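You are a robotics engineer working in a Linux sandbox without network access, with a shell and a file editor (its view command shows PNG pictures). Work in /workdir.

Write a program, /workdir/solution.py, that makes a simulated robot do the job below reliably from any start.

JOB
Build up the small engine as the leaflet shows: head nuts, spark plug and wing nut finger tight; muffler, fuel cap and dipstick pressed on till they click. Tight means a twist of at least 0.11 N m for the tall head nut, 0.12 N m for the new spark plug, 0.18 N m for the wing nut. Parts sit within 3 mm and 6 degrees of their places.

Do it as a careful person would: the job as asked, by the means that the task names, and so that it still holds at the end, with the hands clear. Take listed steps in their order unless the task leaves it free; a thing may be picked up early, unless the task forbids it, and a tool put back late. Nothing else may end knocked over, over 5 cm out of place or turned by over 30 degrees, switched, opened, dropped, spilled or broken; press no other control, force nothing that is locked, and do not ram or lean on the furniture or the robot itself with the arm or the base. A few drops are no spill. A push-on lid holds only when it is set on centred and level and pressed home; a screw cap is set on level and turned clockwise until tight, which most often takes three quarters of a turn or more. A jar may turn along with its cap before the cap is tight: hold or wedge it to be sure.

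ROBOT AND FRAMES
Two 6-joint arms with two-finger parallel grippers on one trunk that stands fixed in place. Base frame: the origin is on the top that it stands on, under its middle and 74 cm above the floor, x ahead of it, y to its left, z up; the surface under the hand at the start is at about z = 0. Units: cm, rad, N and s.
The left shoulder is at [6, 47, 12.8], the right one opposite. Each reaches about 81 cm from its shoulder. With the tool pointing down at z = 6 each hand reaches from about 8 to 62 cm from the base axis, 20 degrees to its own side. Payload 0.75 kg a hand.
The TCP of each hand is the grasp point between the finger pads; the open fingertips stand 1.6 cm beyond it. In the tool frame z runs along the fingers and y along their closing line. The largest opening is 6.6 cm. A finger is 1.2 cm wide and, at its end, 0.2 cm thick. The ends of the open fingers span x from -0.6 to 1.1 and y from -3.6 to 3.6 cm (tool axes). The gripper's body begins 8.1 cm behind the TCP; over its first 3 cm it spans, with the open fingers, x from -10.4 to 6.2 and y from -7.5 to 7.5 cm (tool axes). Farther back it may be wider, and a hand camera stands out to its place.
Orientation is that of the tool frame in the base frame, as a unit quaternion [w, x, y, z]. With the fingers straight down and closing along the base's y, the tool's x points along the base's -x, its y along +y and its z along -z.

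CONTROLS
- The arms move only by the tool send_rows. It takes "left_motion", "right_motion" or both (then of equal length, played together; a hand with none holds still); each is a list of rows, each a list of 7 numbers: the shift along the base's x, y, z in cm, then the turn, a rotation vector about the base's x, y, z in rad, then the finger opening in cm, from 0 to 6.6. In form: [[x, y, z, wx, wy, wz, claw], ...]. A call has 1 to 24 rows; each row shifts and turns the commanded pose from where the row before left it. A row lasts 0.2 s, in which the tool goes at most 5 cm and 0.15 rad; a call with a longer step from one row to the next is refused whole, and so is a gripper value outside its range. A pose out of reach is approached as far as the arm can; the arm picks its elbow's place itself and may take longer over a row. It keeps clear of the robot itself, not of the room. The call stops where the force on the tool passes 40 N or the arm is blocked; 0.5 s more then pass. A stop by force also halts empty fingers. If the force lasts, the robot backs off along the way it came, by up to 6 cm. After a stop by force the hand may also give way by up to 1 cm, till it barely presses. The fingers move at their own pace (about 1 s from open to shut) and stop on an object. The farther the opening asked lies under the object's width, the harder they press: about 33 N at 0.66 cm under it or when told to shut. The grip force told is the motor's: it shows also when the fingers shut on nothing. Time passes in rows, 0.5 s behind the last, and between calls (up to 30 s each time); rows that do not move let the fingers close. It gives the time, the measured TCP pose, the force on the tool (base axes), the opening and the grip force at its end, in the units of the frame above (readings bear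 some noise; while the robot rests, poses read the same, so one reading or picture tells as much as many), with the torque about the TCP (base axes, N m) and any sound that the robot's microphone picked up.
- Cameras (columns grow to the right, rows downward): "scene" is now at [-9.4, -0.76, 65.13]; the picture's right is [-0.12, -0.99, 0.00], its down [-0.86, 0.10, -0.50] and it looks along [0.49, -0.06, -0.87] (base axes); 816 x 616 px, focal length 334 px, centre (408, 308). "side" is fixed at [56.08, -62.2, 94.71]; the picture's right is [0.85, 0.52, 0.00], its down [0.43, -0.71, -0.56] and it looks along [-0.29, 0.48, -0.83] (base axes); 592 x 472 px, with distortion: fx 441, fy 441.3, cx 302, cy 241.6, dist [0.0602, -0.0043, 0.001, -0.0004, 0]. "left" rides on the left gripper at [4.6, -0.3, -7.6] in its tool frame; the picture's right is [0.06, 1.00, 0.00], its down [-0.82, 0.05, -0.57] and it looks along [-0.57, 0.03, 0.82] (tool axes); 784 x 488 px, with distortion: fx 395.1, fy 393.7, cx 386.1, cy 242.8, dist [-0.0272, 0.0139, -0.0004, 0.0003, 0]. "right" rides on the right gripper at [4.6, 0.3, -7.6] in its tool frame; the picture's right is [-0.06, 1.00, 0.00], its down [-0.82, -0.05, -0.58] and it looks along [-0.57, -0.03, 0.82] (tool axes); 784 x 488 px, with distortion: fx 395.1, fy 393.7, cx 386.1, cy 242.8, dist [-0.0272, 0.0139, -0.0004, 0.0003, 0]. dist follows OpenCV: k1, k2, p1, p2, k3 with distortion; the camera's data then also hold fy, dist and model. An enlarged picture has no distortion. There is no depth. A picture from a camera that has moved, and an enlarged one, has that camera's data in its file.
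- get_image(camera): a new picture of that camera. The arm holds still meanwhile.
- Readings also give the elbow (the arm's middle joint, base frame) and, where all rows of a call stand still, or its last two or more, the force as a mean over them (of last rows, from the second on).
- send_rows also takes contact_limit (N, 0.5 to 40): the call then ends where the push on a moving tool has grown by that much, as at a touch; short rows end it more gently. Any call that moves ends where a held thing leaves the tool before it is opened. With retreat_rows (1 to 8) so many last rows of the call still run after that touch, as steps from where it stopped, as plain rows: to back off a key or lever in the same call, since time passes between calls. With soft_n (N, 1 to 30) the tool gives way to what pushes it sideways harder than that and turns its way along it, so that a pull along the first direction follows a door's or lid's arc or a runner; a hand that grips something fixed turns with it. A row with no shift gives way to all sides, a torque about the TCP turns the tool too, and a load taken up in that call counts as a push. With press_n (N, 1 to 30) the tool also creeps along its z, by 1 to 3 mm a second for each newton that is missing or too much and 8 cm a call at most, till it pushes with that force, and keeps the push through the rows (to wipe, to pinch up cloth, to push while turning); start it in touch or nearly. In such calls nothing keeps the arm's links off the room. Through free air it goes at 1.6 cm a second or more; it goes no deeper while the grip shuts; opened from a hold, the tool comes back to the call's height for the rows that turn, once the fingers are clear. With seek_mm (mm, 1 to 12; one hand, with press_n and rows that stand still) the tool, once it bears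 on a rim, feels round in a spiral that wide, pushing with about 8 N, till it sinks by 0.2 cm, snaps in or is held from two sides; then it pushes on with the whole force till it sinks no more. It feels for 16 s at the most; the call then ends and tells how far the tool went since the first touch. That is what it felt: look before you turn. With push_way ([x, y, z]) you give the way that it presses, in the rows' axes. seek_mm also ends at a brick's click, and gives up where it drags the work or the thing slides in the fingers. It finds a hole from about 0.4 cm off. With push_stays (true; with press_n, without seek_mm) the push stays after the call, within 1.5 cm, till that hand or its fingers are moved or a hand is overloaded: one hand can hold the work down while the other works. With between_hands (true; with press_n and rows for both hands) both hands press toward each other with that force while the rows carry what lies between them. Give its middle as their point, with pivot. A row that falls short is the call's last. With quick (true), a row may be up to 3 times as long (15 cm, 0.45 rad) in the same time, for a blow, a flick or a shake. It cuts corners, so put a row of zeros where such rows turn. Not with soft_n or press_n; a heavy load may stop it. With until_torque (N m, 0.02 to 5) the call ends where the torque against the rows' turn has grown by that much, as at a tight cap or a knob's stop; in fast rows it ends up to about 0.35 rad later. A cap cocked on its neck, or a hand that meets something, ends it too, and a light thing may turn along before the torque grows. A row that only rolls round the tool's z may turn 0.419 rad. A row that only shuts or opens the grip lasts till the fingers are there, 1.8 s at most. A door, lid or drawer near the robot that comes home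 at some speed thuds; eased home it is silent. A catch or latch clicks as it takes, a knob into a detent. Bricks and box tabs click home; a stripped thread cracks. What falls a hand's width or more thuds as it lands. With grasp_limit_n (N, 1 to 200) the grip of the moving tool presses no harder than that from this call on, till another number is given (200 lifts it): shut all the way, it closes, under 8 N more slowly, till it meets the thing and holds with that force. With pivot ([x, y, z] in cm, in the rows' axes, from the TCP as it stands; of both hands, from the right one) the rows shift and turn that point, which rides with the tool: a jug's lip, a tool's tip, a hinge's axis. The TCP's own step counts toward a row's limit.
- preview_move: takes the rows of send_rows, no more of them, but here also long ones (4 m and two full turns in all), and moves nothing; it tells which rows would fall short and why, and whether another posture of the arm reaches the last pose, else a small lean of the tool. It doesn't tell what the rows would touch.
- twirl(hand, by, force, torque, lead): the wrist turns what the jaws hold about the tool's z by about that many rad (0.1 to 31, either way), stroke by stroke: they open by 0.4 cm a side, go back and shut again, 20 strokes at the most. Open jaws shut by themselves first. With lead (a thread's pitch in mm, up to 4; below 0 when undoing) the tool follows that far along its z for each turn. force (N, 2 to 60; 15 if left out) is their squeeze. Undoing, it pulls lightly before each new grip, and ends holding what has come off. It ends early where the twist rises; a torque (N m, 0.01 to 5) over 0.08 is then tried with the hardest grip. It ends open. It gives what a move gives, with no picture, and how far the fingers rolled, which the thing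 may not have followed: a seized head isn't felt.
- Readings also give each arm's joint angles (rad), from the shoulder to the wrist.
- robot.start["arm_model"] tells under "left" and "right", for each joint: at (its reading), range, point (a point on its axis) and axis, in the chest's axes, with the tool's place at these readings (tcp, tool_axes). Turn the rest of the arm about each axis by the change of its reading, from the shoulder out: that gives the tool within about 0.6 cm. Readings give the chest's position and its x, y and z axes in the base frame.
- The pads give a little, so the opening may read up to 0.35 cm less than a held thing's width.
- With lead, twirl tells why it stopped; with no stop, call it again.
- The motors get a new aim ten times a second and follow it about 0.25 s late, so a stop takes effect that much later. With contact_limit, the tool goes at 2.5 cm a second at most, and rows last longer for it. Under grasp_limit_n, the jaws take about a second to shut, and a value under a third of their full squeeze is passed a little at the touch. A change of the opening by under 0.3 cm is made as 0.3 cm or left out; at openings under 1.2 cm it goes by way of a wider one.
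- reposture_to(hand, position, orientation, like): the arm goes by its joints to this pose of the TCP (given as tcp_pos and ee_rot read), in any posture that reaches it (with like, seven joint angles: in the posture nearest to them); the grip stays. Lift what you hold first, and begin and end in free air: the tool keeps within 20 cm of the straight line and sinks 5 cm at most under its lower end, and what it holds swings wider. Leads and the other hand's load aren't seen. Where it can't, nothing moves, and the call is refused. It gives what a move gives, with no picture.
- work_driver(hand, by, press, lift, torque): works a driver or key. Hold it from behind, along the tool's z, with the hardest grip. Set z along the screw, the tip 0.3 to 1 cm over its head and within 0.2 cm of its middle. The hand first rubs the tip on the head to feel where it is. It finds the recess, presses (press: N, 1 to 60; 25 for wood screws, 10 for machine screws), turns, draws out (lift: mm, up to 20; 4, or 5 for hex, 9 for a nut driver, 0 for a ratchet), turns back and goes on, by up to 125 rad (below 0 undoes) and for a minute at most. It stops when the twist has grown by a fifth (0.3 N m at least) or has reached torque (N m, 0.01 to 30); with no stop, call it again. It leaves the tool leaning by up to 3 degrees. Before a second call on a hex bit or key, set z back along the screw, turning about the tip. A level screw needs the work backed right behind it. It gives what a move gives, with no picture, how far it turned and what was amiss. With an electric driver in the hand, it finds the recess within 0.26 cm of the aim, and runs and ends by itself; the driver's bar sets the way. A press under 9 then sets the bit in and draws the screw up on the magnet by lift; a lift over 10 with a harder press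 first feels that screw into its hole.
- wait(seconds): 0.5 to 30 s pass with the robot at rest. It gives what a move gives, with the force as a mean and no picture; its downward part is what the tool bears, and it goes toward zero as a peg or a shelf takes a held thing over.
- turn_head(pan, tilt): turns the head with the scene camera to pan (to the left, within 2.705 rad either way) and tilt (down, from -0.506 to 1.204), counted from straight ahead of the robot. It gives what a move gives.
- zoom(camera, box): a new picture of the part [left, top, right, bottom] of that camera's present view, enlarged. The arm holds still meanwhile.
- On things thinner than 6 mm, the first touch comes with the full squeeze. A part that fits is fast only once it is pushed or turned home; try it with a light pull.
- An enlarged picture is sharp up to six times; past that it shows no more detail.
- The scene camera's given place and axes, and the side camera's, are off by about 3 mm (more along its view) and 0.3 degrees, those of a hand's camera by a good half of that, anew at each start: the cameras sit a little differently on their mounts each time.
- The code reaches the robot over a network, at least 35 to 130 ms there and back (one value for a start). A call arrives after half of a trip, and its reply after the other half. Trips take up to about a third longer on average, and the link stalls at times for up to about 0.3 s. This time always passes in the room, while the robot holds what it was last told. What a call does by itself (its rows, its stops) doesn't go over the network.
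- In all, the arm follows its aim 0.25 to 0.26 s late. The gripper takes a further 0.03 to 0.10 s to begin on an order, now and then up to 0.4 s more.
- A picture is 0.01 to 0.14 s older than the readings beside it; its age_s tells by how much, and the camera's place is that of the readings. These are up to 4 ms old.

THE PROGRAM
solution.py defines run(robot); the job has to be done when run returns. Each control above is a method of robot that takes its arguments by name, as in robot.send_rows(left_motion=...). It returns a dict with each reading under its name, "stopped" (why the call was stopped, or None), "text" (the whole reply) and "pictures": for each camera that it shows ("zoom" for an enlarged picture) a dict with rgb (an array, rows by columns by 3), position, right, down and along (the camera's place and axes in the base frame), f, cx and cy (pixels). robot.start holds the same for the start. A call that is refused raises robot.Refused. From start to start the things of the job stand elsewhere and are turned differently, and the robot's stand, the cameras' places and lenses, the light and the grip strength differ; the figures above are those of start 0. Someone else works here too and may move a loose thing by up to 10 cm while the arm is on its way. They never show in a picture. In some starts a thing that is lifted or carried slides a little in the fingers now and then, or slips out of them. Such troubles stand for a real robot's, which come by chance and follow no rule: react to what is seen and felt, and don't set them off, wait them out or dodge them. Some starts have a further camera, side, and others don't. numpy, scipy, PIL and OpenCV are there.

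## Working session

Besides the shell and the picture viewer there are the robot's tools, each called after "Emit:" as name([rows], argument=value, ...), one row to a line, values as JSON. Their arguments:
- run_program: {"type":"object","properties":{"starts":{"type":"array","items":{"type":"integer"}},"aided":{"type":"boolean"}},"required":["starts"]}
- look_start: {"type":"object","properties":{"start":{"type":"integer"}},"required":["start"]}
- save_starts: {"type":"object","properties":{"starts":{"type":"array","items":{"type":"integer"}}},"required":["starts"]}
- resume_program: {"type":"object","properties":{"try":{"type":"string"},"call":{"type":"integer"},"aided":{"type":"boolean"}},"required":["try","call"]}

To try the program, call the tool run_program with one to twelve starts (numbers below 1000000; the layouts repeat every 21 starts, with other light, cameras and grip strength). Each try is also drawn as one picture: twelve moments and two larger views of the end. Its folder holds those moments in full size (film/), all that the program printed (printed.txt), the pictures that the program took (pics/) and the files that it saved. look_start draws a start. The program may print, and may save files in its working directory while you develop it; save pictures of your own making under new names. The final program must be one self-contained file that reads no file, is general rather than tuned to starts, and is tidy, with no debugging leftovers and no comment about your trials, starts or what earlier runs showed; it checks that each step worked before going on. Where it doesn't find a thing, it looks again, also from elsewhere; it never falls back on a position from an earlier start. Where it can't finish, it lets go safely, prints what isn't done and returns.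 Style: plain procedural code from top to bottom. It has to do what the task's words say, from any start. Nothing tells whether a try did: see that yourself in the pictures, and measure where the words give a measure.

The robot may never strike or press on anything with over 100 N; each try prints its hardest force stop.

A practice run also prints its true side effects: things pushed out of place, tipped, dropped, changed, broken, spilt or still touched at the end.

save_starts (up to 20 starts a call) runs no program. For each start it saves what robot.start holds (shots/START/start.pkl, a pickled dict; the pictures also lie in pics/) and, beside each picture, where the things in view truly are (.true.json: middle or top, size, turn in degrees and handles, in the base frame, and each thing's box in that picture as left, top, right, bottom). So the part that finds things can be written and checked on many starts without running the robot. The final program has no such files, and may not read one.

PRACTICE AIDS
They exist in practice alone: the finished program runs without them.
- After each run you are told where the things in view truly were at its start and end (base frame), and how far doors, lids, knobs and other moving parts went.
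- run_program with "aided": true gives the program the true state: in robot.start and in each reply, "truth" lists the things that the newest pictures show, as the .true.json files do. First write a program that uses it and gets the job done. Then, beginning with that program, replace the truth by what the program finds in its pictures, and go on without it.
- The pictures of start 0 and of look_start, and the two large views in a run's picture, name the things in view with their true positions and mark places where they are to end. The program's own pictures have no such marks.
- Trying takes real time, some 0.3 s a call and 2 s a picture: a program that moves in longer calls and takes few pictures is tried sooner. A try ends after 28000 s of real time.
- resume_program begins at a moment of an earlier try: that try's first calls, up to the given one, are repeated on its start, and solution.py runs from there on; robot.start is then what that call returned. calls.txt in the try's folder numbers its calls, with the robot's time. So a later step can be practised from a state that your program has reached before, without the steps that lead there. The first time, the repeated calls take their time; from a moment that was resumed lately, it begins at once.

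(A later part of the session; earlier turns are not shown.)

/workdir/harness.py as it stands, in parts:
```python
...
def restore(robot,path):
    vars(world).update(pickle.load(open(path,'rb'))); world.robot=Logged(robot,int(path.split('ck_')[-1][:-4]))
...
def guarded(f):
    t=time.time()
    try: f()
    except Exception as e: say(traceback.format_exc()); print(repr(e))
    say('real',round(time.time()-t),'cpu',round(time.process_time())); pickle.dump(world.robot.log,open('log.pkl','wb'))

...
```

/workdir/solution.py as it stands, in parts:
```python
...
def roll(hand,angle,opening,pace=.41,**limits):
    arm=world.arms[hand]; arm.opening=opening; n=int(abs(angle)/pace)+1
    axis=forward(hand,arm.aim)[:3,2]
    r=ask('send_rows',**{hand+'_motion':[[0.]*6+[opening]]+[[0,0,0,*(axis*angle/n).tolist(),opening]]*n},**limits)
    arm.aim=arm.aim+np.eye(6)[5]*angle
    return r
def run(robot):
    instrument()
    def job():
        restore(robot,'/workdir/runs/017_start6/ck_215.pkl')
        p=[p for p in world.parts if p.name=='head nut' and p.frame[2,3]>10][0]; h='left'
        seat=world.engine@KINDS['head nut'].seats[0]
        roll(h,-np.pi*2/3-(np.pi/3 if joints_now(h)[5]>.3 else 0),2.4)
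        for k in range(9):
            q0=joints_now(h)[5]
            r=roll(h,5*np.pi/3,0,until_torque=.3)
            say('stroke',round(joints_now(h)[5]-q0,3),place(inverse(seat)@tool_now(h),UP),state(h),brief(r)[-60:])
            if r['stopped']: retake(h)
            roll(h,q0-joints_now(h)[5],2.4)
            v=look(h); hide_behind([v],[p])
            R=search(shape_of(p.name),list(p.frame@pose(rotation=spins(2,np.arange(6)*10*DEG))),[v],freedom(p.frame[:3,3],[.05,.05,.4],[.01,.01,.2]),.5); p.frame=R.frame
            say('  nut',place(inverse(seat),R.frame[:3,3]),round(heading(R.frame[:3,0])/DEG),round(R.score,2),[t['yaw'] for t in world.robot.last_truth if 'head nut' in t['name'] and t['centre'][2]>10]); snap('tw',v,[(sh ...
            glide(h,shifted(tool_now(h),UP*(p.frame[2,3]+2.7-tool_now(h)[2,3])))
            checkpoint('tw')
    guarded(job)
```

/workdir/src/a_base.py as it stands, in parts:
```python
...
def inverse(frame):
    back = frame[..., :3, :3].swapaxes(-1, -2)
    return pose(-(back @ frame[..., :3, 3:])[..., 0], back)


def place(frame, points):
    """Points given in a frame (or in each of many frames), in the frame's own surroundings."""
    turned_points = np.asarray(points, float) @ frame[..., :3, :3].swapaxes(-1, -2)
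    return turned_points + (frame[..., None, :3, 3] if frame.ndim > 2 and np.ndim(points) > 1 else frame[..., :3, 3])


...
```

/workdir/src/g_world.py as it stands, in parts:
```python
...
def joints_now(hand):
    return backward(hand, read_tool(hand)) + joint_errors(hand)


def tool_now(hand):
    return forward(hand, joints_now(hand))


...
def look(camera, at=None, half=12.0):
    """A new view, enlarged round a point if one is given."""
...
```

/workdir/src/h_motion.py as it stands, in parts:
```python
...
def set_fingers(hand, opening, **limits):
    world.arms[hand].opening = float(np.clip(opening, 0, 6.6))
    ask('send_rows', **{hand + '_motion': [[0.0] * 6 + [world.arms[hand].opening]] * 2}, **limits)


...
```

Emit:
resume_program(try="017_start6", call=215, aided=true)

```text
start 6: the program ran to its end; ended at 378 s after 39 calls; force stops 1, the hardest at 60 N; side effects: none; picture: runs/018_start6/film.png
truly, at the start (base frame, cm): intake valve middle [34.3, -23.5, 0.7], turned -171.0 degrees; exhaust valve middle [42.2, -7.1, 0.7], turned -113.0 degrees; dowel sleeve middle [12.1, 4.5, 0.7], turned 107.0 degrees; dowel sleeve middle [15.3, 22.7, 0.7], turned -72.0 degrees; copper head gasket middle [40.6, 30.6, 1.3], turned -71.0 degrees; cylinder head middle [23.9, 27.5, 1.5], turned -75.0 degrees; air cleaner pan middle [51.2, 0.2, 0.7], turned 20.0 degrees; pleated element middle [15.9, -15.8, 1.8], turned 127.0 degrees; air cleaner lid middle [24.4, -38.9, 0.6], turned 0.0 degrees; tank strainer middle [9.2, 30.8, 1.6], turned 27.0 degrees; tall head nut middle [45.8, 8.5, 0.9], turned -170.0 degrees; tall head nut middle [11.3, 14.0, 0.9], turned 95.0 degrees; tall head nut middle [30.1, -17.6, 0.9], turned -116.0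 degrees; tall head nut middle [41.1, -0.5, 0.9], turned -160.0 degrees; new spark plug middle [40.9, -29.5, 6.4], turned -88.0 degrees; wing nut middle [24.9, -18.4, 0.8], turned -117.0 degrees
truly, at the end (base frame, cm): intake valve middle [34.3, -23.5, 0.7], turned -171.0 degrees; exhaust valve middle [42.2, -7.1, 0.7], turned -113.0 degrees; copper head gasket middle [27.0, 2.4, 16.1], turned -90.0 degrees; cylinder head middle [27.0, 2.4, 17.7], turned -90.0 degrees; air cleaner pan middle [51.2, 0.2, 0.7], turned 20.0 degrees; pleated element middle [15.9, -15.8, 1.8], turned 127.0 degrees; air cleaner lid middle [24.4, -38.9, 0.6], turned 0.0 degrees; tank strainer middle [9.2, 30.8, 1.6], turned 27.0 degrees; tall head nut middle [24.0, 6.5, 19.6], turned 169.0 degrees; tall head nut middle [11.3, 14.0, 0.9], turned 95.0 degrees; tall head nut middle [30.1, -17.6, 0.9], turned -116.0 degrees; tall head nut middle [41.1, -0.5, 0.9], turned -160.0 degrees; new spark plug middle [40.9, -29.5, 6.4], turned -88.0 degrees; wing nut middle [24.9, -18.4, 0.8], turned -117.0 degrees; muffler middle [23.8, 38.4, 2.1], turned 15.0 degrees; fuel cap middle [45.9, 18.1, 1.0], turned 51.0 degrees
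```

```bash
cd /workdir; SKIP=checkpoint W=200 ./lg 018_start6 205 | sed 's/left joints allow a turn about the tool.s z of/allow/; s/turn about the tool.s z of//'
```

```text
[217|296s] ! send_rows left hand out of reach, approached as far as the arm can=row 14 (row 14: joint 6 at its end (1 is at the shoulder); short by 0.1 cm and 0.332 rad)
[217|299s] stroke 4.88 [-0.05 0.04 2.39] w=1.41 g=28.8 F=[1.4, -2.2, 0.3] M=[-0.24, 0.15, 0.1] allow=[0.0, -6.109]
[219|302s] nut [0.03 0.01 0.55] 118 0.79 [-92.0]
[221|308s] stroke 5.183 [-0.01 0.03 2.37] w=1.41 g=29.5 F=[1.0, -3.6, 1.4] M=[-0.19, 0.2, 0.1] allow=[0.0, -6.109]
[223|313s] nut [0. 0.03 0.47] 118 0.83 [-32.0]
[225|318s] stroke 5.216 [-0.09 0.06 2.2] w=1.41 g=29.1 F=[0.4, 1.4, -0.3] M=[-0.27, 0.06, 0.12] eft joints allow a =[0.175, -5.76]
[227|321s] nut [0.01 0.04 0.38] 132 0.83 [43.0]
[229|326s] stroke 5.218 [-0.27 0.13 2.19] w=1.43 g=29.2 F=[-0.9, 1.2, 0.2] M=[-0.4, 0.11, 0.1] ft joints allow a =[0.524, -5.585]
[231|330s] nut [-0.01 0.02 0.28] 148 0.78 [118.0]
[233|335s] stroke 5.22 [-0.09 -0.04 1.97] w=1.41 g=29.1 F=[-2.8, 6.7, 0.3] M=[-0.47, -0.05, 0.16] ft joints allow a =[0.698, -5.236]
[235|339s] nut [-0.02 0.03 0.18] 164 0.83 [-166.0]
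[236|339s] ! send_rows left hand out of reach, approached as far as the arm can=row 2 (row 2: joint 6 at its end (1 is at the shoulder); short by 0.2 cm and 0.105 rad)
[238|345s] stroke 5.234 [-0.22 0.02 1.73] w=1.43 g=28.7 F=[-3.1, 6.8, -0.9] M=[-0.38, 0.02, 0.12] ft joints allow a =[0.698, -5.236]
[240|349s] nut [0. 0.03 0.08] 163 0.83 [-106.0]
[242|354s] stroke 5.233 [-0.08 -0.01 1.7] w=1.43 g=28.6 F=[-0.8, 2.6, 0.1] M=[-0.44, -0.08, 0.09] ft joints allow a =[0.698, -5.236]
[244|357s] nut [-0.01 0.04 -0.01] -141 0.87 [-51.0]
[246|358s] ! send_rows stopped=stopped in row 14 (left hand): the held thing left the tool; the commanded pose is now the measured one
[246|362s] stroke 4.859 [1.56 0.34 1.81] w=0.0 g=22.1 F=[-2.8, 7.3, -3.5] M=[-0.16, -0.05, -0.14] ng left the tool; the commanded pose is now the measured one
[248|363s] ! send_rows stopped=stopped in row 9 (left hand): the force on the tool passed its limit at 60 N (the readings are from after the stop); the commanded pose is now the measured one
[249|366s] nut [-0.01 0.04 -0.01] -141 0.0 [169.0]
[251|371s] ! send_rows left hand out of reach, approached as far as the arm can=row 3 (row 3: joint 6 at its end (1 is at the shoulder); short by 0.1 cm and 0.087 rad)
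[251|372s] stroke 0.742 [-0.31 4.42 2.12] w=0.0 g=22.6 F=[4.8, -11.0, 3.7] M=[0.18, -0.02, 0.11] ool's z of=[0.0, -6.109] stops so far=1, the hardest at 60 N
[253|374s] nut [-0.01 -0.01 -0.09] -102 0.84 [169.0]
[254|377s] real 125 cpu 2
```

```bash
cd /workdir; python3 - <<'E'
s=open('solution.py').read()
a=s.index("        restore(");b=s.index("    guarded(job)")
s=s[:a]+'''        restore(robot,'/workdir/runs/018_start6/ck_245.pkl')
        h='left'; seat=world.engine@KINDS['head nut'].seats[0]
        set_fingers(h,0); q0=joints_now(h)[5]; a0=world.arms[h].aim[5]
        for k in range(26):
            roll(h,(15 if k<4 else 6)*DEG,0); r=world.reading
            say(round((world.arms[h].aim[5]-a0)/DEG),round((joints_now(h)[5]-q0)/DEG,1),place(inverse(seat)@tool_now(h),UP),r['left_gripper_width'],r['left_grasp_force'],r['left_wrist_torque'],r['left_ft_force'])
            if norm(place(inverse(seat)@tool_now(h),UP)[:2])>.5: break
        set_fingers(h,2.4); look(h); say([t['yaw'] for t in world.robot.last_truth if 'head nut' in t['name'] and t['centre'][2]>10])
'''+s[b:]
open('solution.py','w').write(s)
E
```

```text
(no output)
```

Emit:
resume_program(try="018_start6", call=245, aided=true)

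```text
start 6: the program ran to its end; ended at 387 s after 28 calls; force stops 0; side effects: none; picture: runs/019_start6/film.png
truly, at the start (base frame, cm): intake valve middle [34.3, -23.5, 0.7], turned -171.0 degrees; exhaust valve middle [42.2, -7.1, 0.7], turned -113.0 degrees; dowel sleeve middle [12.1, 4.5, 0.7], turned 107.0 degrees; dowel sleeve middle [15.3, 22.7, 0.7], turned -72.0 degrees; copper head gasket middle [40.6, 30.6, 1.3], turned -71.0 degrees; cylinder head middle [23.9, 27.5, 1.5], turned -75.0 degrees; air cleaner pan middle [51.2, 0.2, 0.7], turned 20.0 degrees; pleated element middle [15.9, -15.8, 1.8], turned 127.0 degrees; air cleaner lid middle [24.4, -38.9, 0.6], turned 0.0 degrees; tank strainer middle [9.2, 30.8, 1.6], turned 27.0 degrees; tall head nut middle [45.8, 8.5, 0.9], turned -170.0 degrees; tall head nut middle [11.3, 14.0, 0.9], turned 95.0 degrees; tall head nut middle [30.1, -17.6, 0.9], turned -116.0 degrees; tall head nut middle [41.1, -0.5, 0.9], turned -160.0 degrees; new spark plug middle [40.9, -29.5, 6.4], turned -88.0 degrees; wing nut middle [24.9, -18.4, 0.8], turned -117.0 degrees
truly, at the end (base frame, cm): intake valve middle [34.3, -23.5, 0.7], turned -171.0 degrees; exhaust valve middle [42.2, -7.1, 0.7], turned -113.0 degrees; copper head gasket middle [27.0, 2.4, 16.1], turned -90.0 degrees; cylinder head middle [27.0, 2.4, 17.7], turned -90.0 degrees; air cleaner pan middle [51.2, 0.2, 0.7], turned 20.0 degrees; pleated element middle [15.9, -15.8, 1.8], turned 127.0 degrees; air cleaner lid middle [24.4, -38.9, 0.6], turned 0.0 degrees; tank strainer middle [9.2, 30.8, 1.6], turned 27.0 degrees; tall head nut middle [24.0, 6.5, 19.6], turned 171.0 degrees; tall head nut middle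 [11.3, 14.0, 0.9], turned 95.0 degrees; tall head nut middle [30.1, -17.6, 0.9], turned -116.0 degrees; tall head nut middle [41.1, -0.5, 0.9], turned -160.0 degrees; new spark plug middle [40.9, -29.5, 6.4], turned -88.0 degrees; wing nut middle [24.9, -18.4, 0.8], turned -117.0 degrees; muffler middle [23.8, 38.4, 2.1], turned 15.0 degrees; fuel cap middle [45.9, 18.1, 1.0], turned 51.0 degrees
```

```bash
cd /workdir; ./lg $(ls runs | tail -1) 205
```

```text
[246|359s] fingers (0,) w=1.41 g=28.8 F=[-3.0, 9.1, -0.1] M=[-0.13, -0.09, 0.09]
[247|360s] 15 14.8 [0.02 0.07 1.8] 1.41 29.3 [-0.2, -0.06, 0.15] [-6.4, 13.0, -2.2]
[248|362s] 30 29.7 [0.04 0.06 1.8] 1.41 29.2 [-0.14, -0.13, 0.1] [-5.1, 9.3, 0.5]
[249|363s] 45 44.8 [0.07 0.05 1.8] 1.41 29.1 [0.07, -0.07, 0.1] [0.4, -0.3, 0.2]
[250|364s] 60 59.6 [0.09 0.03 1.79] 1.41 29.5 [-0.03, -0.11, 0.11] [-3.6, 5.5, 0.2]
[251|365s] 66 65.6 [0.09 0.02 1.79] 1.41 28.6 [-0.02, -0.06, 0.12] [-1.6, 4.3, -0.7]
[252|366s] 72 71.5 [0.1 0.02 1.79] 1.41 28.6 [-0.34, -0.2, 0.13] [-6.5, 13.6, -2.6]
[253|367s] 78 77.7 [0.1 0.01 1.79] 1.41 28.9 [-0.06, -0.07, 0.12] [-1.6, 4.3, -1.3]
[254|368s] 84 83.7 [0.11 -0.01 1.79] 1.43 28.8 [-0.03, -0.09, 0.14] [-1.8, 5.9, -0.1]
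[255|369s] 90 89.8 [0.11 -0.02 1.78] 1.43 28.9 [-0.04, -0.11, 0.13] [-1.4, 3.8, 0.4]
[256|370s] 96 95.8 [0.11 -0.03 1.78] 1.43 28.8 [-0.01, -0.07, 0.12] [-1.4, 2.1, -0.1]
[257|371s] 102 101.9 [0.1 -0.06 1.78] 1.43 29.1 [0.03, -0.08, 0.11] [-0.5, 1.0, -0.6]
[258|372s] 108 107.5 [0.1 -0.07 1.77] 1.43 29.3 [-0.01, -0.05, 0.08] [0.0, 1.6, -0.2]
[259|373s] 114 113.5 [0.09 -0.08 1.77] 1.43 29.7 [-0.09, -0.08, 0.12] [-2.0, 5.2, -1.1]
[260|374s] 120 119.6 [0.09 -0.09 1.77] 1.43 28.8 [-0.08, -0.04, 0.21] [-2.4, 5.4, 0.6]
[261|375s] 126 125.4 [0.08 -0.11 1.77] 1.43 28.6 [-0.27, -0.1, 0.28] [-0.6, 1.8, -0.1]
[262|376s] 132 131.4 [0.07 -0.11 1.77] 1.43 28.8 [-0.37, -0.1, 0.36] [-5.0, 10.7, -0.9]
[263|377s] 138 137.4 [0.05 -0.11 1.76] 1.43 28.8 [-0.26, -0.06, 0.43] [-1.5, 2.4, -1.1]
[264|378s] 144 143.2 [0.02 -0.07 1.76] 1.46 28.9 [-0.24, -0.03, 0.46] [-1.3, 1.6, -0.7]
[265|379s] 150 149.2 [-0.02 -0.01 1.78] 1.53 28.6 [-0.3, 0.06, 0.44] [-0.1, -1.1, 2.4]
[266|380s] 156 155.2 [-0.07 0.06 1.77] 1.56 29.0 [-0.33, 0.08, 0.4] [1.0, -2.5, 6.1]
[267|381s] 162 161.3 [-0.11 0.13 1.77] 1.6 28.6 [-0.29, 0.08, 0.37] [-3.3, 4.9, 1.5]
[268|382s] 168 167.7 [-0.1 0.25 1.8] 1.56 29.0 [-0.18, 0.04, 0.17] [-3.0, 7.2, -0.4]
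[269|383s] 174 173.9 [-0.07 0.35 1.79] 1.5 29.3 [-0.21, -0.07, 0.12] [0.6, 0.7, 6.4]
[270|384s] 180 179.6 [-0.02 0.43 1.77] 1.43 29.3 [-0.26, -0.06, 0.09] [-0.5, 3.8, 3.7]
[271|385s] 186 185.4 [0.03 0.53 1.79] 1.38 28.9 [0.0, 0.15, 0.23] [0.6, -1.6, 8.4]
[272|387s] fingers (2.4,) w=2.36 g=0.0 F=[-1.1, 1.2, -0.6] M=[0.17, -0.02, 0.07]
[273|387s] [171.0]
[273|387s] real 45 cpu 0
```

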